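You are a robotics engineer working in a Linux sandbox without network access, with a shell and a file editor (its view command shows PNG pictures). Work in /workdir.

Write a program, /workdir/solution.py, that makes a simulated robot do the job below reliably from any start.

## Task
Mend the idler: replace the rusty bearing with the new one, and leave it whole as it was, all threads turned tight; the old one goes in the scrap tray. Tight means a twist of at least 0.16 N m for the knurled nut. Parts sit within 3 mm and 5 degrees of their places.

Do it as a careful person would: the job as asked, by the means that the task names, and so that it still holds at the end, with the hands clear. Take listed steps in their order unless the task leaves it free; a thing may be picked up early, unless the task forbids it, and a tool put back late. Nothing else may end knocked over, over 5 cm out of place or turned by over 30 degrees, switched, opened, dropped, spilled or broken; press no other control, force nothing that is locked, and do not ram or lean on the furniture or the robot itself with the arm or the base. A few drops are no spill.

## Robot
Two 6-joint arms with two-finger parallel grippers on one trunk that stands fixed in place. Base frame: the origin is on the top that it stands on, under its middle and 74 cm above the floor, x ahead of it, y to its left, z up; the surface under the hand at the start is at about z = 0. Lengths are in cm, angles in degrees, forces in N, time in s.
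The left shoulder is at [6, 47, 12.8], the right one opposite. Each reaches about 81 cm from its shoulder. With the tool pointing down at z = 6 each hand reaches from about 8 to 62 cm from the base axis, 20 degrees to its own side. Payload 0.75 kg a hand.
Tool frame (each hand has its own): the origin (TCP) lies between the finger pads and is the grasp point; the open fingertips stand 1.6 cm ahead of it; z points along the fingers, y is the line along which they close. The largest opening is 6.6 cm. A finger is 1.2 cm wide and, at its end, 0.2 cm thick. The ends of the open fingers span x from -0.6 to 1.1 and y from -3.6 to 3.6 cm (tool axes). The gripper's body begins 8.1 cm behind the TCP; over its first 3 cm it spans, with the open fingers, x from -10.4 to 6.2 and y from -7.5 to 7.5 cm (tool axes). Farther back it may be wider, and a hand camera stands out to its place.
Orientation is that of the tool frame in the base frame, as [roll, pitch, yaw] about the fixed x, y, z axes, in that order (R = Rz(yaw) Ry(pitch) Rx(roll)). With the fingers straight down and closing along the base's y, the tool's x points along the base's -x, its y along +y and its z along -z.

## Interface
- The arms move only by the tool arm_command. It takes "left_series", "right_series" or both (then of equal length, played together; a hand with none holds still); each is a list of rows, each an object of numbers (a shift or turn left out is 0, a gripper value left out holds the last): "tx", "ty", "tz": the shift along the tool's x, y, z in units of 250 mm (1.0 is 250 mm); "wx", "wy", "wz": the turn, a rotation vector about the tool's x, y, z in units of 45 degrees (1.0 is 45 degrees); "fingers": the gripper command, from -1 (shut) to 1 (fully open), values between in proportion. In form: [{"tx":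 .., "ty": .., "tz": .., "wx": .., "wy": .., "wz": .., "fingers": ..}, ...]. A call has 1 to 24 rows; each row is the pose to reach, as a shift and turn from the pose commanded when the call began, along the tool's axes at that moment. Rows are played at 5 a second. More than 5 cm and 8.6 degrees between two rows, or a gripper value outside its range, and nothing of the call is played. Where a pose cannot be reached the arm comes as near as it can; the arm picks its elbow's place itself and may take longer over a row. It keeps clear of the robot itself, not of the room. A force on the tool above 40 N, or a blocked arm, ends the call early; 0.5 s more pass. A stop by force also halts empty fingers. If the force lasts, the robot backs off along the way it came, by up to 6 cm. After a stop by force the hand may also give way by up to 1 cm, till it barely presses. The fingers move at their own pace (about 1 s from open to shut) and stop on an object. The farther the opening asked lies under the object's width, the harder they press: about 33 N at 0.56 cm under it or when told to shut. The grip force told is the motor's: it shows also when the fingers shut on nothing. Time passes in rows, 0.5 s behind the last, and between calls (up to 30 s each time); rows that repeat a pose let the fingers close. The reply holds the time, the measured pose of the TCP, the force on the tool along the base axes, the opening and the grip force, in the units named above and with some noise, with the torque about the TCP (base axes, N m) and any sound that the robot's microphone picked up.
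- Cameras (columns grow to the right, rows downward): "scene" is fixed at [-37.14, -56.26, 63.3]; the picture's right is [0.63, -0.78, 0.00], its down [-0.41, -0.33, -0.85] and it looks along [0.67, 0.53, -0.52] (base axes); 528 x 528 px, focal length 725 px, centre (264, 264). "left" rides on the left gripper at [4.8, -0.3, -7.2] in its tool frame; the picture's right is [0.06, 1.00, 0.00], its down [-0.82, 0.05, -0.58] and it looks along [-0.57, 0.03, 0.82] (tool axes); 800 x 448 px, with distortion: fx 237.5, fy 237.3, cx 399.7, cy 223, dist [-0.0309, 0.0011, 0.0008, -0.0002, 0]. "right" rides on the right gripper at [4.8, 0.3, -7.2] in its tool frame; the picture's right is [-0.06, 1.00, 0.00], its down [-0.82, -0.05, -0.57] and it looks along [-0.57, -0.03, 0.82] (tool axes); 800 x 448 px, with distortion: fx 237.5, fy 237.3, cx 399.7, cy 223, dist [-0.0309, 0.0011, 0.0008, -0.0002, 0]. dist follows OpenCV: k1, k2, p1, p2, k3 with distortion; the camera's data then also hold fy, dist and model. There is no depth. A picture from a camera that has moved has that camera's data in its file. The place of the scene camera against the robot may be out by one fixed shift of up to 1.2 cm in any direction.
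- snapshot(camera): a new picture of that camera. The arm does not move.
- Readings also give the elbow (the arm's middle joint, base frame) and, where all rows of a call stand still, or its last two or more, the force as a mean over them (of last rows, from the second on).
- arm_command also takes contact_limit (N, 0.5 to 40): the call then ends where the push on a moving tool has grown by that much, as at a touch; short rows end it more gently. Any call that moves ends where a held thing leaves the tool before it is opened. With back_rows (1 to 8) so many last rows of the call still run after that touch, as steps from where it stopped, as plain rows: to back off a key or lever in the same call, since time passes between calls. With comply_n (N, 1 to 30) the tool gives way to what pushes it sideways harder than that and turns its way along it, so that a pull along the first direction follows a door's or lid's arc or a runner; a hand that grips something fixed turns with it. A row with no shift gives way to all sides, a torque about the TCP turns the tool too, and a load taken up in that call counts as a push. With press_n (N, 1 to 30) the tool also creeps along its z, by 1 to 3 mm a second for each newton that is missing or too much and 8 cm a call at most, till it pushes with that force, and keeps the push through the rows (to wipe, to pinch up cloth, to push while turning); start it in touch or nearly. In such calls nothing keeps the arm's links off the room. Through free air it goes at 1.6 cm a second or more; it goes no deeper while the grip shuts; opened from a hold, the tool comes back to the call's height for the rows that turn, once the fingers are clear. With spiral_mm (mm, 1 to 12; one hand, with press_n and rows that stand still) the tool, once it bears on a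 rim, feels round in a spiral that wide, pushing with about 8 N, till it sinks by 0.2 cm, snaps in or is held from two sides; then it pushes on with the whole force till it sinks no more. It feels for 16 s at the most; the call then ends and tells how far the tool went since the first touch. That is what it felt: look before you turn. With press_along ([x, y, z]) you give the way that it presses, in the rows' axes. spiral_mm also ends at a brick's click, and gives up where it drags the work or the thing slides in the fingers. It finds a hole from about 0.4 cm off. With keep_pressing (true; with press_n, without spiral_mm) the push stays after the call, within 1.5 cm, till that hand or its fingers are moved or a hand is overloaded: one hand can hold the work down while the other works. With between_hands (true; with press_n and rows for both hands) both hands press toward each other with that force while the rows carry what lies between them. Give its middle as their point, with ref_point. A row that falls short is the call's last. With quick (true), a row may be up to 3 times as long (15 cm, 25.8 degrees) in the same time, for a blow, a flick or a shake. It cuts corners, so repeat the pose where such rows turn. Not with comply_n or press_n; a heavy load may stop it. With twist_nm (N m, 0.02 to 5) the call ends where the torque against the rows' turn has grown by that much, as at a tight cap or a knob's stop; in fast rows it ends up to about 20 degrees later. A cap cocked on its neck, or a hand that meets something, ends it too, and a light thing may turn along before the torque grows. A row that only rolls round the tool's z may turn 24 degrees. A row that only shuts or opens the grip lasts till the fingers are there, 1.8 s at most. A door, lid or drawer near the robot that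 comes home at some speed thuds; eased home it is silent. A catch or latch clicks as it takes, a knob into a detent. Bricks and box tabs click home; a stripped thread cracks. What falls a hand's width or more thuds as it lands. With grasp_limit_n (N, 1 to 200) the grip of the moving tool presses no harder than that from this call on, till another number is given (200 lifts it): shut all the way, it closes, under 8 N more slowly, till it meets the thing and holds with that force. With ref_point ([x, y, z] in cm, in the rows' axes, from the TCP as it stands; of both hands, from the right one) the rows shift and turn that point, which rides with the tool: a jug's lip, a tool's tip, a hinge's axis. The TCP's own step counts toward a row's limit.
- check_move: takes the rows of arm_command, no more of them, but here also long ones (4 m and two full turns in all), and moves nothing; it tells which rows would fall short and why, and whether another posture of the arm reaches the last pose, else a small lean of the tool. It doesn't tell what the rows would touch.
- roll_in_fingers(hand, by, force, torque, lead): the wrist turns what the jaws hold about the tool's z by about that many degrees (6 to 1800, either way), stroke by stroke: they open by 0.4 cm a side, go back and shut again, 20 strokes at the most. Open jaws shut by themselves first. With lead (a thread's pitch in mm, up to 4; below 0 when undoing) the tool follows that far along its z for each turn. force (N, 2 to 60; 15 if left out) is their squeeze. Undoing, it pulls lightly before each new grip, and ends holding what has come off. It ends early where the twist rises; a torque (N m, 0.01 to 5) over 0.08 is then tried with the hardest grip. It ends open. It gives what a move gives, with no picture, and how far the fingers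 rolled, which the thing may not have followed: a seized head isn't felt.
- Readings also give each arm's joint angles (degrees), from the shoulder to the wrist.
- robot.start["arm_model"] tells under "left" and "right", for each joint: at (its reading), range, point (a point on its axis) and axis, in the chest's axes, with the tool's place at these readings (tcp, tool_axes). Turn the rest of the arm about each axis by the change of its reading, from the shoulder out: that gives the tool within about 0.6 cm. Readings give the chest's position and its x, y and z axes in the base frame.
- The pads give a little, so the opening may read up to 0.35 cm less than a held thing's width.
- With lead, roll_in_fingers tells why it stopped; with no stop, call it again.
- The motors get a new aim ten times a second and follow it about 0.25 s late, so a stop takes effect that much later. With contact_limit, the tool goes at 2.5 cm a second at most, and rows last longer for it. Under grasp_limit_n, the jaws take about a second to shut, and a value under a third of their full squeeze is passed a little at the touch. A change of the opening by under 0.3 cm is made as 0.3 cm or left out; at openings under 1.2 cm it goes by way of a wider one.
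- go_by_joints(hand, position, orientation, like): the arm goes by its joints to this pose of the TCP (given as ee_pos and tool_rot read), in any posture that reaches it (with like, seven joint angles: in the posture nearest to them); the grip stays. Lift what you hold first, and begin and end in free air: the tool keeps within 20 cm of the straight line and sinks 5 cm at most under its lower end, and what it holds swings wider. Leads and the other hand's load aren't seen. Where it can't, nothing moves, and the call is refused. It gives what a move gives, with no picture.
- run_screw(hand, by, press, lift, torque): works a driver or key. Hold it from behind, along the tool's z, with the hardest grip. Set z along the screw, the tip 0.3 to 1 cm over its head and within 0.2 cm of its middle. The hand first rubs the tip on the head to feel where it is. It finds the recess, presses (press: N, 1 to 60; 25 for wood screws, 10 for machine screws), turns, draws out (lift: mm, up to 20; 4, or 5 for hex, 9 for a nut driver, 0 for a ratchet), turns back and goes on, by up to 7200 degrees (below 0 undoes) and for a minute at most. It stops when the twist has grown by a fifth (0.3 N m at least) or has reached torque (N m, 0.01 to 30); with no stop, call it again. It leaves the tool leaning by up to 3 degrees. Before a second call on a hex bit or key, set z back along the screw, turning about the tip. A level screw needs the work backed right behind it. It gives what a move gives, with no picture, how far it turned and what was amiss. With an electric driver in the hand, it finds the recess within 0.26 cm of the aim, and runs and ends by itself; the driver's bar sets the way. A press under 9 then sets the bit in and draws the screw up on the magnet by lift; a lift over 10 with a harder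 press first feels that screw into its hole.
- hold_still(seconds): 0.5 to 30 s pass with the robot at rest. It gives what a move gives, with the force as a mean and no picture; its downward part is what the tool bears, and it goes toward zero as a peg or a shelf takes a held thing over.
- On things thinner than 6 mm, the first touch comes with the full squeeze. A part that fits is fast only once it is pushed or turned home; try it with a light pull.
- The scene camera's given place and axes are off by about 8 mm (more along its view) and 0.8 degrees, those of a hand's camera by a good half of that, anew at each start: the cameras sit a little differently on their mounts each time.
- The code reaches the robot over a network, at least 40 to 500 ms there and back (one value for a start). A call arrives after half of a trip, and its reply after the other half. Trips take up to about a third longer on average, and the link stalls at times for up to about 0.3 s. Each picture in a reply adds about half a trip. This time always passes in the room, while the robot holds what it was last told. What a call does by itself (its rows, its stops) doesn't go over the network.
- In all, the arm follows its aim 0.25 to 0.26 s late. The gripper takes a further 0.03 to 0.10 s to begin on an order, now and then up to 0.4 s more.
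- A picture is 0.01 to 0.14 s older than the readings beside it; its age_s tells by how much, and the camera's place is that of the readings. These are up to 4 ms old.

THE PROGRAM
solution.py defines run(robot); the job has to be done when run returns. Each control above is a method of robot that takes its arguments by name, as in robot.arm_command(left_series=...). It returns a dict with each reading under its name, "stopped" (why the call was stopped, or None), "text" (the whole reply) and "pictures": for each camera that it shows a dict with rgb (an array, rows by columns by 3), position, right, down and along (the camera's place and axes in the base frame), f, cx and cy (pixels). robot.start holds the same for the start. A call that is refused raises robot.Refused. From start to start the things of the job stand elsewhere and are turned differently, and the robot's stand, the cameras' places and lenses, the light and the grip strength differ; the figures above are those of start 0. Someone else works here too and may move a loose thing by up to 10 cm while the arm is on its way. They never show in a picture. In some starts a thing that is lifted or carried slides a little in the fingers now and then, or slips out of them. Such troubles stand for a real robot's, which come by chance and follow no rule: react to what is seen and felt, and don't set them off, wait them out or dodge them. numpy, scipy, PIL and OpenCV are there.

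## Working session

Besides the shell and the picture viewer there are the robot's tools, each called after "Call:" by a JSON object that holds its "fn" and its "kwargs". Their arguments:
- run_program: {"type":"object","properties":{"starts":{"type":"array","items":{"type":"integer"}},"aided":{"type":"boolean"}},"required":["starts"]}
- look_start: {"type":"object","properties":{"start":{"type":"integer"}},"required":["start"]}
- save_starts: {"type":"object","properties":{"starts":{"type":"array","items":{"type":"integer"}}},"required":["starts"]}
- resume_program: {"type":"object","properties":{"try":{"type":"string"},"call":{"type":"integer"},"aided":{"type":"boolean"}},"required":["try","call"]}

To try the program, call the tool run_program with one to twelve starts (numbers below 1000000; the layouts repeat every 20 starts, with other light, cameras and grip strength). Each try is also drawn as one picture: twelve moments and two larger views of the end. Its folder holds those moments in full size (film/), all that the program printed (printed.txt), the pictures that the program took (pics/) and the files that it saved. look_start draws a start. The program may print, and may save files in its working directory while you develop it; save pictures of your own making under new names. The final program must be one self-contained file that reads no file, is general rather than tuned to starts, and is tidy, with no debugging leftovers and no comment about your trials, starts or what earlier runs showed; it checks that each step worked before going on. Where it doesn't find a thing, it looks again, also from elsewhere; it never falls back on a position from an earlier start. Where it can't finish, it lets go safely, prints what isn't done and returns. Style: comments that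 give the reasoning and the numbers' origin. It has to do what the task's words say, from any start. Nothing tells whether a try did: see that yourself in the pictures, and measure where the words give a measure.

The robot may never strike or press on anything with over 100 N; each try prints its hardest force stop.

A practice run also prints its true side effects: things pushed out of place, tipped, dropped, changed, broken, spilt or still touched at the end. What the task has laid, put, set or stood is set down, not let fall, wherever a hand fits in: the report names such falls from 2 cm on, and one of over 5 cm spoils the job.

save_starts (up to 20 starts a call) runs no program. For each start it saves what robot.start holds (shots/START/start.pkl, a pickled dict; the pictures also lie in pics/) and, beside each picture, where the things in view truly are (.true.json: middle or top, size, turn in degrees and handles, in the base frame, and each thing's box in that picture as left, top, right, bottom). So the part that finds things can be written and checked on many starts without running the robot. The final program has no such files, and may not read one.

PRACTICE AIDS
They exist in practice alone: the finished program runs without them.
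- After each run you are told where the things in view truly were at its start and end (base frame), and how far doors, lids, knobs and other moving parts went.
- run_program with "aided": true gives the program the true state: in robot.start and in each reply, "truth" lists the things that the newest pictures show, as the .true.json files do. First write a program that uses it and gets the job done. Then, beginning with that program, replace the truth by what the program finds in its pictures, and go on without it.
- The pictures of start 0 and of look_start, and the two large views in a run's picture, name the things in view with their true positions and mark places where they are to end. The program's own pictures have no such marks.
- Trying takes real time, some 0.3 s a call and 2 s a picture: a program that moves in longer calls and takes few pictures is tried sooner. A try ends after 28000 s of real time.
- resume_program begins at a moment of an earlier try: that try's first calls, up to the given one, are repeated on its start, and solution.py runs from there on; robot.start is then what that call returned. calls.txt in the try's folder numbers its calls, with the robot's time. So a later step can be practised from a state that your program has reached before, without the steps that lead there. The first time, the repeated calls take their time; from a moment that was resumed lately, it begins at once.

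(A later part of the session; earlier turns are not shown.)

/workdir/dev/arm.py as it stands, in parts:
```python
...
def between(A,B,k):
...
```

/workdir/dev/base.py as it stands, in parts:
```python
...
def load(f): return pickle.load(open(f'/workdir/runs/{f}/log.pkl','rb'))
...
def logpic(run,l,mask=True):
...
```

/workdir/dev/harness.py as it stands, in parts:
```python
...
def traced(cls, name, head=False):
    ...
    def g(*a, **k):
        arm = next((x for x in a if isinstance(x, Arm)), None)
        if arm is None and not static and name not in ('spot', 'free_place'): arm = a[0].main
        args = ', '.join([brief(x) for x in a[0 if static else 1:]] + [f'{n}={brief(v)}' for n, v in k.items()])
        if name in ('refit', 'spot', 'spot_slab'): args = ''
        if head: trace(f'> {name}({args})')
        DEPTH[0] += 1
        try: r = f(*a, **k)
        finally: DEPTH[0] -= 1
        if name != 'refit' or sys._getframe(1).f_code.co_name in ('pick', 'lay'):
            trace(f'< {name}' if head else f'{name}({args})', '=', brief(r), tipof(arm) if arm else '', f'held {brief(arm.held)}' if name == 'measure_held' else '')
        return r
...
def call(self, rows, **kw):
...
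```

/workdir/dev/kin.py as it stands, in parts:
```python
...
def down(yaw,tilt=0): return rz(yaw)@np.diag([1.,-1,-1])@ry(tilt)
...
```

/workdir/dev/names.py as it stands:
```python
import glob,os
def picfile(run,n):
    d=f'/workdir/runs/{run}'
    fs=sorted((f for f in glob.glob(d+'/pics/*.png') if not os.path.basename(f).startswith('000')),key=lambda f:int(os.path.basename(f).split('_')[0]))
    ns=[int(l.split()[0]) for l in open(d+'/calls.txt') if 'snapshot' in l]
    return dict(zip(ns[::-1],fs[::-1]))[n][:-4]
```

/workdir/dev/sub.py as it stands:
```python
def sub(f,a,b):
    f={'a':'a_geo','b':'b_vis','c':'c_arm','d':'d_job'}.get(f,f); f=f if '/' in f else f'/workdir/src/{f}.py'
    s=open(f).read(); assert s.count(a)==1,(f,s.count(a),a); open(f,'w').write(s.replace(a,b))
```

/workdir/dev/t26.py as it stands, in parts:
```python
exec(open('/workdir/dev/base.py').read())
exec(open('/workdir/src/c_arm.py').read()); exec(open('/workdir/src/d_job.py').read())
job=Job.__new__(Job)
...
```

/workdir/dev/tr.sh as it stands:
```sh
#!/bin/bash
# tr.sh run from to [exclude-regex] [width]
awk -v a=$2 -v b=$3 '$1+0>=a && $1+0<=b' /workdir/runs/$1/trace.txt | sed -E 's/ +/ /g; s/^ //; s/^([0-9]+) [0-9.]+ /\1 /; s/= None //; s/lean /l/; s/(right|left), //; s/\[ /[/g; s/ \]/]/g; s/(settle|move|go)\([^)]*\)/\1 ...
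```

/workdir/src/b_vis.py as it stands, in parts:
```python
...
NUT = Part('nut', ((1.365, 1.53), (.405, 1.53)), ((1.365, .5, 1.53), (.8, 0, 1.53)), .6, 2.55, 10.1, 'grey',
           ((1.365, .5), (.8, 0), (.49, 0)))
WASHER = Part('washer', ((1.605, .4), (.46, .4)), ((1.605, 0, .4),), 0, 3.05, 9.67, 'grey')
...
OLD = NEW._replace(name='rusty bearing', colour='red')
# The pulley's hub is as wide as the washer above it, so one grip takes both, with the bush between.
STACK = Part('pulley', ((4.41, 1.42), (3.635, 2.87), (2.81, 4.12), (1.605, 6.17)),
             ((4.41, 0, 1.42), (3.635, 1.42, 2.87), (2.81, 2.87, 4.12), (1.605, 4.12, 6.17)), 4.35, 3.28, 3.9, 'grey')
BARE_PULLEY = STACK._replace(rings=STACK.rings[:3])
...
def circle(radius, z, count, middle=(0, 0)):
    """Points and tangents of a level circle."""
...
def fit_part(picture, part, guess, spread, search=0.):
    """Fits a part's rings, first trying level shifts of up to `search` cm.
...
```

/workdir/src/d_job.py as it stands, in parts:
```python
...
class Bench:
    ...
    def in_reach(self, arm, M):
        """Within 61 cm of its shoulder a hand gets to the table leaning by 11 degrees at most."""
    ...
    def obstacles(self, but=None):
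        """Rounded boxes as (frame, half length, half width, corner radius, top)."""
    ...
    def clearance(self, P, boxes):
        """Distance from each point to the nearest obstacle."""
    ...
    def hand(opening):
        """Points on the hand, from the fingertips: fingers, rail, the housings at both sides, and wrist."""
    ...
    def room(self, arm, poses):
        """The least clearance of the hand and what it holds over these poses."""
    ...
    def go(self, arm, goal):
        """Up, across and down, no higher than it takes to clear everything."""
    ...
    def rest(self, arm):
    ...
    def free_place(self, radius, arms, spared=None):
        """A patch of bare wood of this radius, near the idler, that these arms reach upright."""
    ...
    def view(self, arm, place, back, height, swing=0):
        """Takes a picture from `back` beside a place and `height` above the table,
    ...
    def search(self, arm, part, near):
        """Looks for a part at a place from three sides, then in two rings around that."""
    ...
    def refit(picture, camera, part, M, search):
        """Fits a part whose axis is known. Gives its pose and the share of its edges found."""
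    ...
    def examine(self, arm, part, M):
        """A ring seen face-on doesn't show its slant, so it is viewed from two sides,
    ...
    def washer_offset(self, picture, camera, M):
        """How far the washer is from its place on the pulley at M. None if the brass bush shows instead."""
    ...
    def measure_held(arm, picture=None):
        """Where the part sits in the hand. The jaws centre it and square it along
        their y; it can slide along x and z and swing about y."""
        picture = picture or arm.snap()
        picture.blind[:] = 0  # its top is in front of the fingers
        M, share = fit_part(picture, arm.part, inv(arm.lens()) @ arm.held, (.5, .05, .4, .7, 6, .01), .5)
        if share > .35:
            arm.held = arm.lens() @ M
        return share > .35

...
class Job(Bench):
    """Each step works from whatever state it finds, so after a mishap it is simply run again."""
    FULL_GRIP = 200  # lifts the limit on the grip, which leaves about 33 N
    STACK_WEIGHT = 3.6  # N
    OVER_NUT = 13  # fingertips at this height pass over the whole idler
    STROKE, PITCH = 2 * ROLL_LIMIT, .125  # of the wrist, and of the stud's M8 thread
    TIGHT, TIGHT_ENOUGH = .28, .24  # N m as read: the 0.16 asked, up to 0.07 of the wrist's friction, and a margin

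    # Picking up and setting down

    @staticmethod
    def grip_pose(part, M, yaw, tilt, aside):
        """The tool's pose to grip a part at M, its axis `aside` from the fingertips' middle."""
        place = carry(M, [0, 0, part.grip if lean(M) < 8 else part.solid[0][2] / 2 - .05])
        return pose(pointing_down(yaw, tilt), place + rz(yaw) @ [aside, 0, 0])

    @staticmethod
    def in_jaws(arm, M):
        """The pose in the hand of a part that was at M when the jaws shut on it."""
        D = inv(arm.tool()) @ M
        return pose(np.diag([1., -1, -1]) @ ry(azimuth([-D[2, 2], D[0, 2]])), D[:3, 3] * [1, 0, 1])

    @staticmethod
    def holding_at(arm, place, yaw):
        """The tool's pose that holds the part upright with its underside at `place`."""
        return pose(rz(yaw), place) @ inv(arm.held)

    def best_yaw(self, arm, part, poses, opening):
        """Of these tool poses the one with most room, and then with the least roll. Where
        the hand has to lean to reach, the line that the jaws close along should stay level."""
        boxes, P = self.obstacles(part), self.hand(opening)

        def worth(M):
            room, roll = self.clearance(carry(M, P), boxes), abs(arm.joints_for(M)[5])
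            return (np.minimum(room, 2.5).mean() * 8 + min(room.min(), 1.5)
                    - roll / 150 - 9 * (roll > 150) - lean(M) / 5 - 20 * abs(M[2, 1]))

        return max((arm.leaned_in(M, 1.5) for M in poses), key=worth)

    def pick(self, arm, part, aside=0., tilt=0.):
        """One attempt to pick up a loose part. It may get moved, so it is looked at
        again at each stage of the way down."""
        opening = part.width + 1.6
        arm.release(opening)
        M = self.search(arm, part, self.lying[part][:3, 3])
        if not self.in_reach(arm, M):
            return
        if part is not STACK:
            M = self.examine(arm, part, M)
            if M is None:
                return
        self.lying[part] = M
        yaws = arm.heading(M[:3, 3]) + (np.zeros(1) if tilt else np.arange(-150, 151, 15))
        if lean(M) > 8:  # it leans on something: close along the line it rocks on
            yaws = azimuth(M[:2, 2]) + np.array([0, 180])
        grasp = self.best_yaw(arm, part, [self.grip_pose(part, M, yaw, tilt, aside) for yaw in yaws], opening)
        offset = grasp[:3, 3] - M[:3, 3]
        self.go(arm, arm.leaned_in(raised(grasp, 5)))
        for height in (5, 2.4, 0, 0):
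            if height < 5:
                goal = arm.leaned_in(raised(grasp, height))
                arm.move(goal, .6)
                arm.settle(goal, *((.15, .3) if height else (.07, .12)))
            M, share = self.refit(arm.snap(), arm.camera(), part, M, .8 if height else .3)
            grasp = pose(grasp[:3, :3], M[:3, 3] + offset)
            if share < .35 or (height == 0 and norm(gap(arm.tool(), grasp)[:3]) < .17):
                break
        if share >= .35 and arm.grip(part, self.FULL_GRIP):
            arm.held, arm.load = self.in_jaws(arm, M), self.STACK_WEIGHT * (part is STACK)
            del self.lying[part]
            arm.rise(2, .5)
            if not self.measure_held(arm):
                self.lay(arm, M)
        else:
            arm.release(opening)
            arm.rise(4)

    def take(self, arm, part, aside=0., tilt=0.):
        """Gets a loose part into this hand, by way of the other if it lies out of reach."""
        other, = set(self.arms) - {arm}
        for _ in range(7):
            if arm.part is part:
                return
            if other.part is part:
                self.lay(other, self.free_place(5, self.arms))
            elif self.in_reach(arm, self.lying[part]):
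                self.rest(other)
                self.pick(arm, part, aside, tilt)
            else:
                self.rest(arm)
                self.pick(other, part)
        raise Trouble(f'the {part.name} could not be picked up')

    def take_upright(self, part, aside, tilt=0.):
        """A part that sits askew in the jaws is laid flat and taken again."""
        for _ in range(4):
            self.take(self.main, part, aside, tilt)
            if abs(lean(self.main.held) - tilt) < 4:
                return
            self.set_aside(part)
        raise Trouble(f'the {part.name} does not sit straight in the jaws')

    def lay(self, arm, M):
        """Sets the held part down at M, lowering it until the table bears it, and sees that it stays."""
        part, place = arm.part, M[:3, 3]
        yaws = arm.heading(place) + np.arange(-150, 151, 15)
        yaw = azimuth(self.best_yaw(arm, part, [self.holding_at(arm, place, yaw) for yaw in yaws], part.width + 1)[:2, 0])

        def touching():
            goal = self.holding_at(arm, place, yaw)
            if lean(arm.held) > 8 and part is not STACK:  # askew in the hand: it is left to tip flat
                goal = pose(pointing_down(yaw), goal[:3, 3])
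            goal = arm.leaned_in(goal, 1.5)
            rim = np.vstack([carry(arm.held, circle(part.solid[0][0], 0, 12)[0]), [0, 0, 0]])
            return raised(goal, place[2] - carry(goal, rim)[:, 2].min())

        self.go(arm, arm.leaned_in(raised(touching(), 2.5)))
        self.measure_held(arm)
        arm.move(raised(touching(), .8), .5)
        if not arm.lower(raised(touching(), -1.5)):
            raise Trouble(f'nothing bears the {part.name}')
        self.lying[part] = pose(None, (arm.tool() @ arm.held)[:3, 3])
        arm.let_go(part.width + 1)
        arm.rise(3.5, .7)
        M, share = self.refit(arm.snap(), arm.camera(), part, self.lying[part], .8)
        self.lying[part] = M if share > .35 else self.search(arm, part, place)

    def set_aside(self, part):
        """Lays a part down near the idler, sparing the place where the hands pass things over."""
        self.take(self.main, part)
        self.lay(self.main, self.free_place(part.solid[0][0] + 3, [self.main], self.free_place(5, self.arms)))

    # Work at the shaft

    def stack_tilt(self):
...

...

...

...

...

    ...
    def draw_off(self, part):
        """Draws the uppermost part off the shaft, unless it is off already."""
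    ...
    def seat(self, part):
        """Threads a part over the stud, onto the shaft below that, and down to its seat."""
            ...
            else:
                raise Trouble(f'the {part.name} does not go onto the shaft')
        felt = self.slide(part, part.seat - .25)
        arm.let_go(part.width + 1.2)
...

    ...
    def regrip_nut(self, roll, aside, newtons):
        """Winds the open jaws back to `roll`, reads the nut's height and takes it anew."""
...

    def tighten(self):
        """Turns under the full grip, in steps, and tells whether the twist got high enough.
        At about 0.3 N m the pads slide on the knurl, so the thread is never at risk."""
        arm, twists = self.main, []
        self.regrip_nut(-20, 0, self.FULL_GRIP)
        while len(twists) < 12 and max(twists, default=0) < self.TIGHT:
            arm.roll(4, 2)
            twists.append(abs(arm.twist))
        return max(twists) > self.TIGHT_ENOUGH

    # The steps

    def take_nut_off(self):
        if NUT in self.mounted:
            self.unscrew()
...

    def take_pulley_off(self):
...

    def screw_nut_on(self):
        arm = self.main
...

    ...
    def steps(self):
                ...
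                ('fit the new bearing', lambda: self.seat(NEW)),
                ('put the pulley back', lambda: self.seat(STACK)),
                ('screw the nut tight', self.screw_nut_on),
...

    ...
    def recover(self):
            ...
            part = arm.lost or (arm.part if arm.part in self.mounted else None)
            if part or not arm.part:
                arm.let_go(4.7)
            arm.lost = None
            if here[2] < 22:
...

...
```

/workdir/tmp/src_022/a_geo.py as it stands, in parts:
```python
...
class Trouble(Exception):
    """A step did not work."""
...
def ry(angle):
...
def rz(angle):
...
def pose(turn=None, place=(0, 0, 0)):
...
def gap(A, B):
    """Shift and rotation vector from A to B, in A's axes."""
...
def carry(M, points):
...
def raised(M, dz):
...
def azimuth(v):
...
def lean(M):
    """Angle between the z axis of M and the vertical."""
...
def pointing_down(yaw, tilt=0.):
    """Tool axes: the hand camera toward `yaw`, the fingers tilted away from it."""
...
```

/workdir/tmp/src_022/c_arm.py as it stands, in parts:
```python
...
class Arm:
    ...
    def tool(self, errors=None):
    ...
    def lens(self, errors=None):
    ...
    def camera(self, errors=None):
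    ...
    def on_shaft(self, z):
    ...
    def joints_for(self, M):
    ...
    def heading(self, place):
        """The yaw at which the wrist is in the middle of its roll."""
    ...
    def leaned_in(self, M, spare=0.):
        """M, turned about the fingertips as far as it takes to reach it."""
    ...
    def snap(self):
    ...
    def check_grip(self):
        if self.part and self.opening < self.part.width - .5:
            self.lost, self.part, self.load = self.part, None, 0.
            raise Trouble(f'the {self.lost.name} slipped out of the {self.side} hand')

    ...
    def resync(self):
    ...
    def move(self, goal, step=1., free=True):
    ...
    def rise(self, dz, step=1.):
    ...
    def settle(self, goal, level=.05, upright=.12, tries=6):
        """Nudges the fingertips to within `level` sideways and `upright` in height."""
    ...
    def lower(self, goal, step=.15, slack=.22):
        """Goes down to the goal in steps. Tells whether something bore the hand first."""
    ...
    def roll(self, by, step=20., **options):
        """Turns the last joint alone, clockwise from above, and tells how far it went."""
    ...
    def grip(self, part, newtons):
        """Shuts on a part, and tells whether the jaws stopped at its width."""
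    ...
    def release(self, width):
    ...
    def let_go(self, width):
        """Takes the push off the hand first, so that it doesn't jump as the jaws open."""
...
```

```bash
cd /workdir && python3 - <<'E'
exec(open('/workdir/dev/sub.py').read())
s=open('src/d_job.py').read()
a=s.index("    # Picking up and setting down"); b=s.index("    def set_aside(")
new='''    # Picking up and setting down

    @staticmethod
    def grip_pose(part, M, yaw, tilt, aside):
        """The tool's pose to grip a part at M, its axis `aside` from the fingertips' middle.
        One that isn't upright is taken by the middle of its rim."""
        axes, (_, low, high) = pointing_down(yaw, tilt), part.solid[0]
        if M[2, 2] > .99:
            return pose(axes, carry(M, [0, 0, part.grip]) + rz(yaw) @ [aside, 0, 0])
        middle = carry(M, [0, 0, (low + high) / 2])
        return pose(axes, middle + axes[:, 2] * (.5 if lean(M) > 60 else .1))

    @staticmethod
    def in_jaws(arm, M):
        """The pose in the hand of a part that was at M when the jaws shut on it."""
        D = inv(arm.tool()) @ M
        return pose(np.diag([1., -1, -1]) @ ry(azimuth([-D[2, 2], D[0, 2]])), D[:3, 3] * [1, 0, 1])

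    @staticmethod
    def holding_at(arm, place, yaw):
        """The tool's pose that holds the part upright with its underside at `place`."""
        return pose(rz(yaw), place) @ inv(arm.held)

    def best_yaw(self, arm, part, yaws, tool_at, opening):
        """The yaw at which tool_at(yaw) has most room, and then the least roll. Where the
        hand has to lean to reach, the line that the jaws close along should stay level."""
        boxes, P = self.obstacles(part), self.hand(opening)

        def worth(yaw):
            M = arm.leaned_in(tool_at(yaw), 1.5)
            room, (bend, roll) = self.clearance(carry(M, P), boxes), np.abs(arm.joints_for(M)[4:])
            return (np.minimum(room, 2.5).mean() * 8 + min(room.min(), 1.5) - roll / 150 - 9 * (roll > 150 or bend < 15)
                    - norm(gap(M, tool_at(yaw))[3:]) / 5 - 20 * abs(M[2, 1]))

        return max(yaws, key=worth)

    def grasp(self, arm, part, yaws, tilt=0., aside=0., play=1.6):
        """Grips a loose part at the best of these yaws, lifts it, and tells whether that worked.
        It may get moved, so it is looked at again at each stage of the way down."""
        M, opening = self.lying[part], part.width + play
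        yaw = self.best_yaw(arm, part, yaws, lambda yaw: self.grip_pose(part, M, yaw, tilt, aside), opening)
        goal = arm.leaned_in(self.grip_pose(part, M, yaw, tilt, aside), 1.5)
        offset = goal[:3, 3] - M[:3, 3]
        arm.release(opening)
        self.go(arm, arm.leaned_in(raised(goal, 5)))
        for height in (5, 2.4, 0, 0):
            if height < 5:
                stage = arm.leaned_in(raised(goal, height))
                arm.move(stage, .6)
                arm.settle(stage, *((.15, .3) if height else (.07, .12)))
            M, share = self.refit(arm.snap(), arm.camera(), part, M, .8 if height else .3)
            goal = pose(goal[:3, :3], M[:3, 3] + offset)
            if share < .35 or (height == 0 and norm(gap(arm.tool(), goal)[:3]) < .17):
                break
        if share >= .35 and arm.grip(part, self.FULL_GRIP):
            arm.held, arm.load = self.in_jaws(arm, M), self.STACK_WEIGHT * (part is STACK)
            del self.lying[part]
            arm.rise(2, .5)
            self.measure_held(arm)
            return True
        arm.release(opening)
        arm.rise(4)
        return False

    def pick(self, arm, part, aside=0., tilt=0.):
        """One attempt to pick up a loose part, or to put right what a fall has done to it."""
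        arm.release(5)
        M, play = self.search(arm, part, self.lying[part][:3, 3]), 1.6
        if not self.in_reach(arm, M):
            return
        yaws = arm.heading(M[:3, 3]) + (np.zeros(1) if tilt else self.ANY_YAW)
        if part is STACK:
            offset = self.washer_offset(self.view(arm, M[:3, 3], 4, 20), arm.camera(), M)
            if offset is None:
                return self.restack(arm, M)
            if norm(offset[:2]) > .14:  # jaws that close this way push the washer home
                yaws, play = azimuth(offset) + np.array([-90, 90]), play + 2 * norm(offset[:2])
        else:
            M = self.examine(arm, part, M)
            if M is None:
                return
            self.lying[part] = M
            if M[2, 2] < 0:
                return self.turn_nut_over(arm)
            if lean(M) > 8:  # it leans on something: close along the line it rocks on
                yaws = azimuth(M[:2, 2]) + np.array([0, 180])
        self.grasp(arm, part, yaws, tilt, aside, play)

    def restack(self, arm, pulley):
        """Lays a washer that has jumped off back on the pulley."""
        self.search(arm, WASHER, pulley[:3, 3])
        self.take(arm, WASHER)
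        self.lay(arm, raised(pulley, WASHER.seat - STACK.seat))
        del self.lying[WASHER]

    def turn_nut_over(self, arm):
        """Rights a nut that lies on its head, by way of its edge. For each quarter turn it is
        gripped with the hand leaning one way and set down with it leaning the other, as far
        as the table lets it."""
        if self.grasp(arm, NUT, arm.heading(self.lying[NUT][:3, 3]) + self.ANY_YAW, -35):
            self.lay(arm, self.free_place(12, [arm]), 47)
            if self.grasp(arm, NUT, [azimuth(self.lying[NUT][:2, 2])], 35):
                self.lay(arm, self.free_place(12, [arm]), -35)

    def take(self, arm, part, aside=0., tilt=0.):
        """Gets a loose part into this hand, by way of the other if it lies out of reach."""
        other, = set(self.arms) - {arm}
        for _ in range(8):
            if arm.part is part:
                return
            if arm.part or other.part:
                self.lay(arm if arm.part else other, self.free_place(5, self.arms))
            elif self.in_reach(arm, self.lying[part]):
                self.rest(other)
                self.pick(arm, part, aside, tilt)
            else:
                self.rest(arm)
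                self.pick(other, part)
        raise Trouble(f'the {part.name} could not be picked up')

    def take_upright(self, part, aside, tilt=0.):
        """A part that sits askew in the jaws is laid flat and taken again."""
        for _ in range(4):
            self.take(self.main, part, aside, tilt)
            if self.measure_held(self.main) and abs(lean(self.main.held) - tilt) < 4:
                return
            self.set_aside(part)
        raise Trouble(f'the {part.name} does not sit straight in the jaws')

    def lay(self, arm, M, tilt=0.):
        """Sets the held part down at M, lowering it until something bears it, and sees that it stays.
        One that is askew in the jaws is left to tip, from a hand that leans by `tilt`."""
        part, place = arm.part, M[:3, 3]
        rims = np.vstack([circle(radius, z, 12)[0] for radius, *ends in part.solid for z in ends])

        def attitude(yaw):
            if lean(arm.held) > 8 and part is not STACK:
                return pose(pointing_down(yaw, tilt), place)
            return self.holding_at(arm, place, yaw)

        def touching():
            goal = arm.leaned_in(attitude(yaw), 1.5)
            return raised(goal, place[2] - min(goal[2, 3], carry(goal @ arm.held, rims)[:, 2].min()))

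        yaws = arm.heading(place) + (self.SIDEWAYS if tilt else self.ANY_YAW)
        yaw = self.best_yaw(arm, part, yaws, attitude, part.width + 1)
        self.go(arm, arm.leaned_in(raised(touching(), 2.5)))
        self.measure_held(arm)
        arm.move(raised(touching(), .8), .5)
        if not arm.lower(raised(touching(), -1.5)):
            raise Trouble(f'nothing bears the {part.name}')
        M = arm.tool() @ arm.held
        self.lying[part] = pose(rz(azimuth(M[:2, 2])) @ ry(90 * (lean(M) > 60)), M[:3, 3])
        arm.let_go(part.width + 1)
        arm.rise(3.5, .7)
        M, share = self.refit(arm.snap(), arm.camera(), part, self.lying[part], .8)
        self.lying[part] = M if share > .35 else self.search(arm, part, place)

'''
open('src/d_job.py','w').write(s[:a]+new+s[b:])
sub('d','''    STROKE, PITCH =''','''    ANY_YAW, SIDEWAYS = np.arange(-150, 151, 15), np.r_[-120:-59:15, 60:121:15]  # from the arm's heading
    STROKE, PITCH =''')
sub('d','''        while len(twists) < 12 and max(twists, default=0) < self.TIGHT:
            arm.roll(4, 2)
            twists.append(abs(arm.twist))
        return max(twists) > self.TIGHT_ENOUGH
''','''        while len(twists) < 14 and twists[-2] < self.TIGHT:  # one high reading could be noise
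            arm.roll(3, 2)
            twists = sorted(twists + [arm.twist])
        return twists[-2] > self.TIGHT_ENOUGH
''')
sub('d','arm, twists = self.main, []','arm, twists = self.main, [0, 0]')
sub('d','''            else:
                raise Trouble(f'the {part.name} does not go onto the shaft')''','''            else:
                self.set_aside(part)
                raise Trouble(f'the {part.name} does not go onto the shaft')''')
sub('d','''    def screw_nut_on(self):''','''    def put_pulley_back(self):
        arm = self.main
        self.seat(STACK)
        offset = self.washer_offset(arm.snap(), arm.camera(), arm.on_shaft(STACK.seat))
        if offset is None or offset[2] > .45:
            self.take_pulley_off()
            raise Trouble('the washer is not in its place')

    def screw_nut_on(self):''')
sub('d',"lambda: self.seat(STACK))","self.put_pulley_back)")
sub('c','''        if self.part and self.opening < self.part.width - .5:
            self.lost, self.part, self.load = self.part, None, 0.
''','''        if self.part and (self.opening < self.part.width - .5 or 'left the tool' in (self.stopped or '')):
            self.lost, self.part, self.load = self.part, None, 0.
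            if self.lost is STACK and self.opening > WASHER.width - .3:
                self.part, self.held = WASHER, self.held @ pose(None, [0, 0, WASHER.seat - STACK.seat])
''')
sub('d','''            if part or not arm.part:
                arm.let_go(4.7)
''','''            if arm.part in (part, None):
                arm.let_go(4.7)
''')
E
grep -n "self.stopped\|stopped" src/c_arm.py | head; grep -h "STOPPED" runs/019*/trace.txt | cut -c1-160 | sed -E 's/.*hand\)//' | sort | uniq -c | sort -rn | head -5;  python3 dev/build.py resume=021_start11:nuton verbose
```

```text
126:        self.opening, self.stopped = reply[self.side + '_opening'], reply.get('stopped')
130:        if self.part and (self.opening < self.part.width - .5 or 'left the tool' in (self.stopped or '')):
151:        if self.stopped:
168:            if self.stopped:
187:        if free and not self.stopped:
242:            if self.stopped or self.tool()[2, 3] > z + slack:
269:        """Shuts on a part, and tells whether the jaws stopped at its width."""
      1 : the torque grew by the amount asked; the commanded pose is now the measured one F [0.9, 0.7, 2.2]
      1 : the torque grew by the amount asked; the commanded pose is now the measured one F [-2.6, -4.5, -0.5]
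      1 : the torque grew by the amount asked; the commanded pose is now the measured one F [-1.9, 6.1, -3.3]
      1 : the torque grew by the amount asked; the commanded pose is now the measured one F [-1.2, 0.7, -0.1]
      1 : the force on the tool passed its limit at 40 N (the readings are from after the stop); the commanded pose i
call 394
```

Call:
{"fn": "resume_program", "kwargs": {"try": "021_start11", "call": 394, "aided": true}}

```text
start 11: the program ran to its end; ended at 980 s after 182 calls; force stops 0; side effects: none; picture: runs/023_start11/film.png
truly, at the start (base frame, cm): idler bracket middle [23.7, 5.9, 5.5], turned -80.0 degrees; new bearing middle [36.2, 37.6, 1.5], turned 79.0 degrees; step pulley middle [23.7, 5.9, 6.4], turned -80.0 degrees; flanged bush middle [23.7, 5.9, 8.4], turned -80.0 degrees; end washer middle [23.7, 5.9, 9.9], turned -80.0 degrees; knurled nut middle [23.7, 5.9, 10.9], turned -80.0 degrees; scrap top [37.9, -28.4, 0.4], turned -99.0 degrees; pulley leaflet middle [54.4, 17.0, 13.3], turned -89.0 degrees; scrap tray middle [37.9, -28.4, 1.3], turned -99.0 degrees; spares board middle [33.9, 34.7, 0.8], turned -88.0 degrees
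truly, at the end (base frame, cm): idler bracket middle [23.7, 6.0, 5.5], turned -81.0 degrees; step pulley middle [23.7, 6.0, 6.4], turned -81.0 degrees; end washer middle [23.7, 6.0, 9.9], turned -81.0 degrees; knurled nut middle [23.7, 6.0, 10.9], turned -135.0 degrees; rusty bearing middle [38.2, -28.2, 1.0], turned -148.0 degrees; scrap top [37.9, -28.4, 0.4], turned -99.0 degrees; spares board middle [33.9, 34.7, 0.8], turned -88.0 degrees; scrap tray middle [37.9, -28.4, 1.3], turned -99.0 degrees; pulley leaflet middle [54.4, 17.0, 13.3], turned -89.0 degrees
nuton@394 rest@574 DONE 576 980.5 left wall 595 cpu 4
```

```bash
cd /workdir && dev/tr.sh 023_start11 394 470 "sighted| \. tip|settle|move|TRUE [ner]|TRUE [si]|free_pl" 135; grep -E "roll\(3, 2\)" runs/023_start11/trace.txt | sed -E 's/.*= ([-0-9.]+) tip.*Mz ([-0-9.]+).*/\1:\2/' | tr '\n' ' '; python3 -c "
exec(open('/workdir/dev/base.py').read())
print([(p['n'],p['fn'][:5]) for p in load('023_start11')['pics'] if p['n']<470])
"
```

```text
394 ===== nuton
396 go tip [12.45 12.07 15.66] l0.1 q5 1 open 5.02 Mz -0.03 
397 spot() = [37.04 16.97 1.48]/2.1 
397 < search = [37.04 16.97 1.48]/2.1 tip [12.45 12.07 15.66] l0.1 q5 1 open 5.02 Mz -0.03 
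398 go tip [13.76 12.08 5.66] l10.2 q5 55 open 5.02 Mz -0.09 
400 go tip [11.84 10.71 5.45] l10.3 q5 -55 open 5.02 Mz 0.02 
401 < examine = [37.09 16.96 1.47]/0.0 tip [11.84 10.71 5.45] l10.3 q5 -55 open 5.02 Mz 0.02 
403 go tip [13.57 10.33 5.37] l34.7 q5 35 open 4.10 Mz -0.06 
409 grip(nut, 200) = True tip [13.35 10.38 0.47] l35.0 q5 33 open 2.54 Mz 0.14 part [13.31 12.71 -3.28]/35.6 
411 TRUE flanged bush [23.7, 6.0, 8.4] 0 0
411 TRUE knurled nut [37.2, 16.2, 2.7] 180 27.0
411 measure_held(left) = True tip [13.37 10.25 2.47] l34.8 q5 33 open 2.54 Mz -0.08 part [13.37 10.28 3.59]/0.8 held [0.67 -0. -0.91]/3
414 go tip [-18.67 11.49 4.08] l46.8 q5 -134 open 2.54 Mz 0.25 part [-19.62 12.07 4.21]/82.3 
415 TRUE knurled nut [4.6, 17.9, 4.1] 98 62.0
415 measure_held(left) = True tip [-18.67 11.49 4.08] l46.8 q5 -134 open 2.54 Mz 0.25 part [-19.52 12.01 4.24]/77.3 held [0.56 -0. -0.8
424 lower([5. 18. 0.01]/47.0) = True tip [-18.73 11.2 1.43] l47.0 q5 -140 open 2.50 Mz 0.23 part [-19.57 11.73 1.59]/77.5 
428 TRUE knurled nut [4.5, 18.0, 1.3] 90 59.0
428 refit() = ([3.89 18.72 1.24]/90.0,0.76) 
428 < lay tip [-18.9 10.99 5.1] l47.0 q5 -132 open 3.59 Mz -0.23 
432 go tip [-18.87 11.8 5.92] l34.8 q5 145 open 4.19 Mz -0.20 
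438 grip(nut, 200) = True tip [-19.42 11.82 0.89] l35.1 q5 149 open 2.58 Mz -0.02 part [-18.61 11.33 1.25]/65.6 
440 TRUE knurled nut [4.5, 17.8, 3.3] 90 58.0
440 measure_held(left) = True tip [-19.4 11.71 2.86] l35.0 q5 147 open 2.58 Mz 0.15 part [-19.99 12.08 3.29]/89.1 held [-0.82 0. 0.05]/
442 go tip [-18.69 11.47 3.25] l34.7 q5 40 open 2.58 Mz 0.15 part [-19.32 11.33 2.74]/21.3 
443 TRUE knurled nut [4.6, 17.6, 3.4] 21 69.0
443 measure_held(left) = True tip [-18.69 11.47 3.25] l34.7 q5 40 open 2.58 Mz 0.15 part [-19.32 11.33 2.74]/21.2 held [-0.82 0. 0.05]/
451 lower([5. 18. -0.7]/35.0) = True tip [-18.67 11.5 0.81] l34.8 q5 37 open 2.58 Mz 0.14 part [-19.29 11.34 0.29]/21.1 
455 TRUE knurled nut [4.2, 17.5, 0.8] 0 68.0
455 refit() = ([4.19 17.85 0.03]/0.0,0.91) 
455 < lay tip [-18.95 11.4 4.37] l34.4 q5 40 open 3.58 Mz -0.19 
455 < pick tip [-18.95 11.4 4.37] l34.4 q5 40 open 3.58 Mz -0.19 
457 go tip [-18.84 13.35 15.54] l0.7 q5 1 open 4.98 Mz -0.04 
458 spot() = [4.15 17.92 -0.05]/1.2 
458 < search = [4.15 17.92 -0.05]/1.2 tip [-18.84 13.35 15.54] l0.7 q5 1 open 4.98 Mz -0.04 
459 go tip [-17.98 12.23 5.67] l10.2 q5 60 open 4.98 Mz -0.15 
462 go tip [-20.11 12.74 5.46] l10.4 q5 -58 open 4.98 Mz -0.07 
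463 < examine = [4.15 17.88 -0.14]/0.0 tip [-20.11 12.74 5.46] l10.4 q5 -58 open 4.98 Mz -0.07 
465 go tip [-19.52 11.61 5.58] l0.2 q5 -15 open 4.18 Mz -0.01 
2.40:0.25 2.81:0.16 3.41:0.06 2.72:0.19 2.34:0.32 2.66:0.36 [(397, 'view/'), (399, 'view/'), (401, 'view/'), (404, 'grasp'), (406, 'grasp'), (408, 'grasp'), (411, 'measu'), (415, 'measu'), (428, 'lay/g'), (433, 'grasp'), (435, 'grasp'), (437, 'grasp'), (440, 'measu'), (443, 'measu'), (455, 'lay/g'), (458, 'view/'), (460, 'view/'), (463, 'view/'), (466, 'grasp'), (468, 'grasp')]
```

```bash
cd /workdir && python3 dev/pm.py tmp/a.png 1.6 4 290,50,510,290 023_start11:408 415 428 433 435 437 443 455
```

```text
(no output)
```

View /workdir/tmp/a.png

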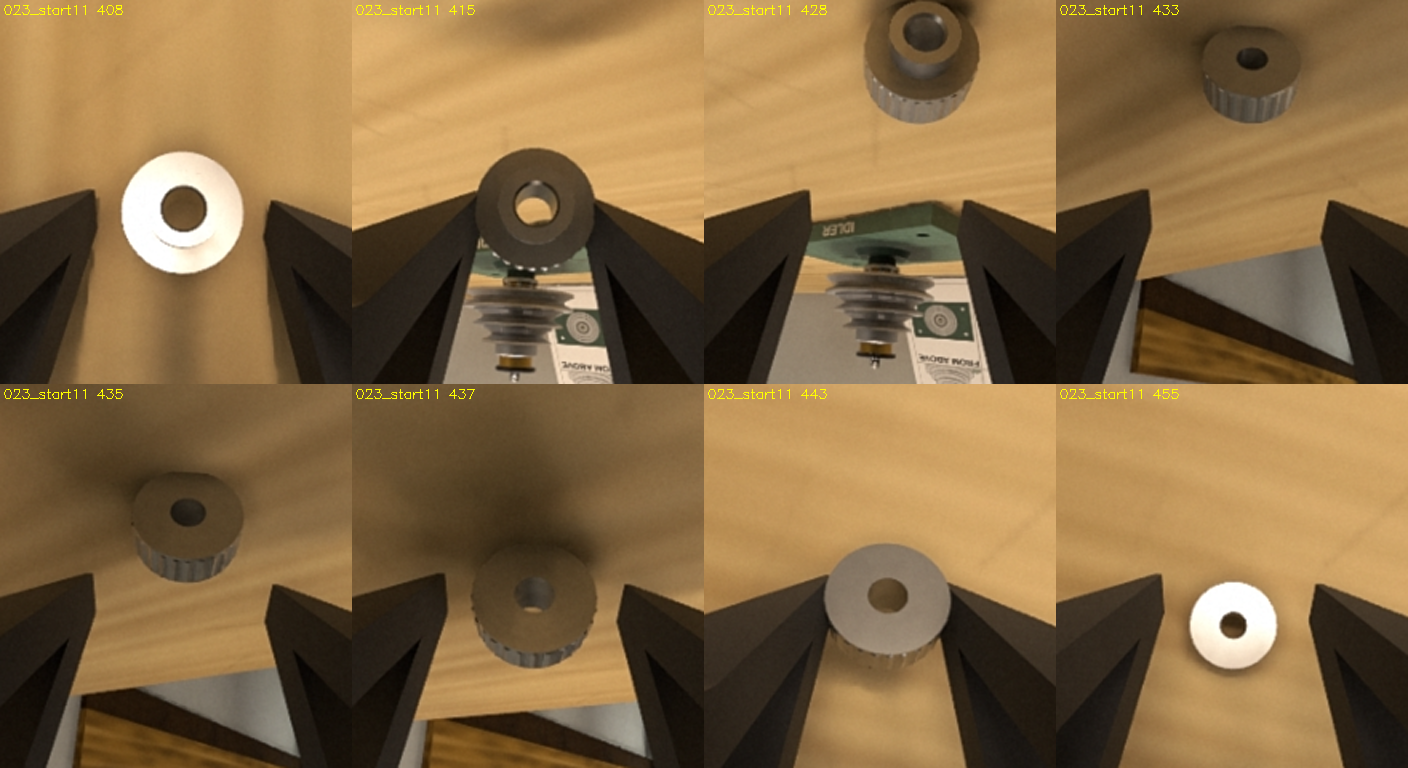

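```bash
cd /workdir && python3 - <<'E'
exec(open('/workdir/dev/sub.py').read())
s=open('src/d_job.py').read()
a=s.index("    def tighten(self):"); b=s.index("    # The steps")
new='''    def tighten(self):
        """Turns under the full grip, in steps, and tells whether the twist got high enough.
        It is measured twice, by the motor and by the wrist's wind-up, and the lower value
        counts. At about 0.3 N m the pads slide on the knurl, which spares the thread."""
        arm, wind_up, highest = self.main, 0., 0.
        self.regrip_nut(-20, 0, self.FULL_GRIP)
        for _ in range(12):
            wind_up += 3 - arm.roll(3, 2)
            highest = max(highest, min(arm.twist - self.WRIST_FRICTION, wind_up * arm.SPRING[5]))
            if highest > self.TIGHT + .09:  # two standard deviations of either measure
                break
        return highest > self.TIGHT + .03

'''
open('src/d_job.py','w').write(s[:a]+new+s[b:])
sub('d',"    TIGHT, TIGHT_ENOUGH = .28, .24  # N m as read: the 0.16 asked, up to 0.07 of the wrist's friction, and a margin\n","    TIGHT, WRIST_FRICTION = .16, .04  # N m\n")
E
cat > dev/traced.py <<'E'
HEADS='calibrate search examine pick grasp lay grip_on_shaft regrip_nut slide hover recover approach tighten'
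LINES='go spot_slab spot measure_held free_place height_on_shaft nut_is_free best_yaw spin_nut refit washer_offset'
E
sed -i "s/in ('pick', 'lay')/in ('grasp', 'lay')/" dev/harness.py
cat > dev/exp11.py <<'E'

_tpo = Job.take_pulley_off
def _drops(self):
    Job.take_pulley_off = _tpo
    arm = self.main
    if STACK in self.mounted:
        self.draw_off(STACK)
        P = self.free_place(7.4, [arm], self.free_place(5, self.arms))[:3, 3]
        self.go(arm, self.holding_at(arm, P + [0, 0, 12.2], arm.heading(P)))
        arm.part = None
        arm.call([dict(fingers=1.) for i in range(4)]); arm.load = 0; arm.resync()
        self.lying[STACK] = pose(None, P)
    self.put_pulley_back()
Job.take_pulley_off = _drops
E
python3 dev/build.py resume=022_start8:stackoff until=stackoff verbose extra=exp11.py
```

```text
call 110
```

Call:
{"fn": "resume_program", "kwargs": {"try": "022_start8", "call": 110, "aided": true}}

```text
start 8: the program ran to its end; ended at 404 s after 146 calls; force stops 0; side effects: none; picture: runs/024_start8/film.png
truly, at the start (base frame, cm): idler bracket middle [23.5, 17.2, 5.5], turned -132.0 degrees; new bearing middle [32.3, 39.9, 1.5], turned 58.0 degrees; step pulley middle [23.5, 17.2, 6.4], turned -132.0 degrees; flanged bush middle [23.5, 17.2, 8.4], turned -132.0 degrees; end washer middle [23.5, 17.2, 9.9], turned -132.0 degrees; knurled nut middle [23.5, 17.2, 10.9], turned -132.0 degrees; scrap top [28.0, -22.1, 0.4], turned -114.0 degrees; spares board middle [31.3, 35.6, 0.8], turned -99.0 degrees; pulley leaflet middle [49.6, 12.8, 13.3], turned -92.0 degrees; scrap tray middle [28.0, -22.1, 1.3], turned -114.0 degrees
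truly, at the end (base frame, cm): idler bracket middle [23.5, 17.2, 5.5], turned -132.0 degrees; step pulley middle [23.5, 17.1, 6.4], turned -70.0 degrees; flanged bush middle [23.5, 17.2, 8.4], turned -70.0 degrees; end washer middle [23.6, 17.1, 9.9], turned 12.0 degrees; knurled nut middle [6.4, 17.5, 0.8], turned -152.0 degrees; scrap top [28.0, -22.1, 0.4], turned -114.0 degrees; spares board middle [31.3, 35.6, 0.8], turned -99.0 degrees; pulley leaflet middle [49.6, 12.8, 13.3], turned -92.0 degrees; scrap tray middle [28.0, -22.1, 1.3], turned -114.0 degrees
stackoff@110 DONE 256 404.0 left wall 459 cpu 3
```

```bash
cd /workdir && dev/tr.sh 024_start8 145 260 "sighted| \. tip|settle|move|TRUE [nrikf]|free_pl|go tip|refit|< (pick|grasp|hover|appr)" 125 | sed -E 's/tip \[.*q5//'
```

```text
145 SOUND heard: thud
148 TRUE step pulley [30.4, 0.8, 2.5] 0 0
148 TRUE end washer [35.7, 14.8, 0.2] 0 0
148 spot() = [31.25 1.42 0.01]/0.2 
148 < search = [31.25 1.42 0.01]/0.2  -0 open 4.99 Mz 0.01 
151 washer_offset(pic, [29.32 4.92 19.17]/34.1, [31.25 1.42 0.01]/0.2)  -1 open 4.99 Mz 0.04 
153 spot() = [36.08 15.35 0.43]/3.4 
153 < search = [36.08 15.35 0.43]/3.4  -1 open 4.99 Mz -0.06 
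156 spot() = [36.28 15.51 -0.18]/0.6 
156 < search = [36.28 15.51 -0.18]/0.6  -0 open 4.99 Mz 0.01 
160 < examine = [36.34 15.45 -0.21]/3.5  -55 open 4.99 Mz -0.08 
169 grip(washer, 200) = True  103 open 3.06 Mz 0.04 part [12.03 -2.26 -4.18]/0.2 
171 TRUE end washer [35.5, 14.9, 2.1] 0 0
171 measure_held(left) = True  103 open 3.06 Mz 0.02 part [11.9 -2.28 1.67]/4.8 held [-0.1 -0. 
174 TRUE end washer [30.3, 0.9, 8.4] 5 0
174 measure_held(left) = True  -1 open 3.06 Mz -0.01 part [6.95 -16.34 8.09]/1.4 held [-0.09 -0
183 lower([31.22 1.48 4.61]/4.0) = True  -1 open 3.06 Mz -0.02 part [7.25 -16.52 5.61]/0.4 
187 TRUE end washer [30.7, 0.7, 6.0] 0 0
187 < lay  -1 open 4.07 Mz 0.01 
190 spot() = [31.24 1.43 0.11]/1.0 
190 < search = [31.24 1.43 0.11]/1.0  -1 open 4.95 Mz 0.02 
192 washer_offset(pic, [29.25 5.12 20.54]/35.9, [31.24 1.43 0.11]/1.0) = [0.23 -0.13 -0.1]  -1 
207 TRUE step pulley [30.5, 0.8, 2.5] 0 0
207 TRUE end washer [30.7, 0.6, 6.0] 0 0
208 grip(pulley, 200) = True  58 open 3.34 Mz 0.02 part [7.11 -16.37 4.15]/4.3 
210 TRUE step pulley [30.3, 1.0, 3.6] 1 0
210 TRUE end washer [30.6, 0.8, 7.0] 1 0
210 measure_held(left) = True  58 open 3.34 Mz 0.00 part [6.93 -16.21 1.08]/1.0 held [-0.16 -0.0
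211 measure_held(left) = True  58 open 3.34 Mz 0.00 part [6.93 -16.2 1.06]/1.0 held [-0.16 -0.01
214 TRUE step pulley [23.5, 17.0, 14.6] 0 0
214 TRUE end washer [23.7, 16.9, 18.1] 0 0
214 measure_held(pic) = True  72 open 3.34 Mz -0.01 part [-0.01 -0.15 12.03]/0.5 held [-0.16 -0
216 TRUE step pulley [23.4, 17.1, 13.9] 0 0
216 TRUE end washer [23.6, 16.9, 17.3] 0 0
216 measure_held(pic) = False  72 open 3.34 Mz -0.04 part [-0.07 -0.13 11.26]/0.5 held [-0.16 -0
218 TRUE step pulley [23.5, 17.1, 13.8] 0 0
218 TRUE end washer [23.7, 17.0, 17.3] 0 0
218 measure_held(pic) = True  72 open 3.34 Mz -0.01 part [-0.06 -0.1 11.26]/0.9 held [-0.18 -0.0
220 TRUE step pulley [23.4, 17.2, 13.0] 1 0
220 TRUE end washer [23.6, 17.0, 16.4] 0 0
220 measure_held(pic) = True  72 open 3.34 Mz -0.02 part [-0.07 -0.02 10.36]/0.4 held [-0.16 -0.0
223 TRUE step pulley [23.5, 17.2, 12.6] 1 0
223 TRUE end washer [23.7, 17.1, 16.1] 1 0
223 measure_held(pic) = True  71 open 3.34 Mz 0.02 part [0.01 0.04 10.06]/0.5 held [-0.17 -0.01 
229 lower([24.16 17.97 13.63]/1.2) = True  71 open 3.34 Mz -0.03 part [-0.01 0. 9.46]/0.3 
231 TRUE step pulley [23.5, 17.2, 11.8] 1 0
231 TRUE end washer [23.6, 17.0, 15.2] 1 0
233 TRUE step pulley [23.5, 17.2, 11.1] 1 0
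233 TRUE end washer [23.6, 17.1, 14.5] 1 0
237 TRUE step pulley [23.5, 17.2, 10.9] 1 0
237 TRUE end washer [23.6, 17.1, 14.4] 1 0
237 < slide = 8.34  71 open 3.34 Mz 0.04 part [-0. 0.01 8.34]/0.5 
239 TRUE step pulley [23.5, 17.2, 10.5] 1 0
239 TRUE end washer [23.6, 17.1, 14.0] 1 0
241 TRUE step pulley [23.5, 17.2, 9.7] 1 0
241 TRUE end washer [23.6, 17.1, 13.1] 1 0
243 TRUE step pulley [23.5, 17.2, 8.3] 1 0
243 TRUE end washer [23.6, 17.0, 11.8] 1 0
245 TRUE step pulley [23.5, 17.2, 6.9] 1 0
245 TRUE end washer [23.6, 17.1, 10.3] 1 0
247 TRUE step pulley [23.5, 17.2, 6.4] 1 0
247 TRUE end washer [23.6, 17.1, 9.9] 0 0
251 < slide = 3.87  71 open 3.34 Mz 0.01 part [0.07 -0.11 3.87]/0.5 
255 TRUE step pulley [23.5, 17.1, 6.4] 0 0
255 height_on_shaft(pulley, [3.87 3.57 4.17], 0.10) = 3.89  71 open 4.44 Mz -0.06 
256 washer_offset(pic, [26.82 21.48 21.74]/35.3, [24.11 17.82 3.9]/0.0) = [0.01 0.01 0.01]  71 o
```

```bash
cd /workdir && cat > dev/t27.py <<'E'
exec(open('/workdir/dev/base.py').read())
for run in sorted(os.path.basename(d) for d in glob.glob('/workdir/runs/02[14]*')):
    R=[]
    for l in load(run)['pics']:
        if l['part']!='pulley' or l['fn'].startswith('slide'): continue
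        p=logpic(run,l,False); r=[]
        for P in STACK,BARE_PULLEY:
            M,s=fit_part(p,P,inv(l['lens'])@l['held'],(.5,.05,.4,.7,6,.01),.5); H=l['lens']@M
            r+=[s,H[0,3],H[1,3],H[2,3],azimuth([-H[2,2],H[0,2]])]
        R.append(r)
    R=np.array(R); print(run,len(R),'minshare',R[:,[0,5]].min(0),'sd',R[:,1:5].std(0),R[:,6:].std(0),'diff',(R[:,6:]-R[:,1:5]).mean(0))
E
python3 dev/t27.py
```

```text
021_start10 6 minshare [0.49 0.45] sd [0.08 0.   0.05 0.07] [0.08 0.   0.05 0.06] diff [-0.   -0.   -0.02  0.14]
021_start11 5 minshare [0.52 0.5 ] sd [0.03 0.01 0.04 0.2 ] [0.03 0.01 0.03 0.15] diff [-0.02  0.   -0.1   0.53]
021_start3 9 minshare [0.43 0.41] sd [0.09 0.01 0.03 0.15] [0.08 0.01 0.02 0.21] diff [ 0.01 -0.    0.   -0.44]
021_start4 9 minshare [0.5  0.52] sd [0.08 0.01 0.03 0.16] [0.08 0.01 0.02 0.05] diff [-0.   -0.01 -0.05  0.06]
021_start6 7 minshare [0.46 0.46] sd [0.07 0.01 0.04 0.55] [0.08 0.   0.05 0.18] diff [-0.03  0.   -0.04  0.74]
021_start7 6 minshare [0.44 0.44] sd [0.02 0.   0.07 0.36] [0.03 0.01 0.09 0.33] diff [-0.02 -0.02 -0.1   0.65]
021_start8 7 minshare [0.48 0.49] sd [0.1  0.01 0.03 0.22] [0.1  0.01 0.03 0.29] diff [-0.    0.   -0.03  0.1 ]
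021_start9 7 minshare [0.55 0.53] sd [0.04 0.01 0.03 0.33] [0.03 0.   0.02 0.21] diff [ 0.   -0.01 -0.06 -0.01]
024_start8 7 minshare [0.34 0.48] sd [0.01 0.   0.01 0.26] [0.   0.   0.01 0.07] diff [ 0.01  0.    0.   -0.34]
```

```bash
cd /workdir && python3 - <<'E'
exec(open('/workdir/dev/sub.py').read())
sub('c','''        if self.part and (self.opening < self.part.width - .5 or 'left the tool' in (self.stopped or '')):
            self.lost, self.part, self.load = self.part, None, 0.
            if self.lost is STACK and self.opening > WASHER.width - .3:
                self.part, self.held = WASHER, self.held @ pose(None, [0, 0, WASHER.seat - STACK.seat])
''','''        if self.part and self.opening < self.part.width - .5:
            self.lost, self.part, self.load = self.part, None, 0.
''')
sub('d','''            if norm(offset[:2]) > .14:  # jaws that close this way push the washer home''','''            if norm(offset[:2]) > .2:  # jaws closing this way bring it near enough for the stud to centre it''')
sub('d','''        M, share = fit_part(picture, arm.part, inv(arm.lens())''','''        part = BARE_PULLEY if arm.part is STACK else arm.part  # the washer has play between the jaws
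        M, share = fit_part(picture, part, inv(arm.lens())''')
sub('b',"# The pulley's hub is as wide as the washer above it, so one grip takes both, with the bush between.","# The pulley is gripped by its hub. The bush and the washer ride on it, fenced in by the fingers.")
E
python3 dev/build.py verbose
```

```text
(no output)
```

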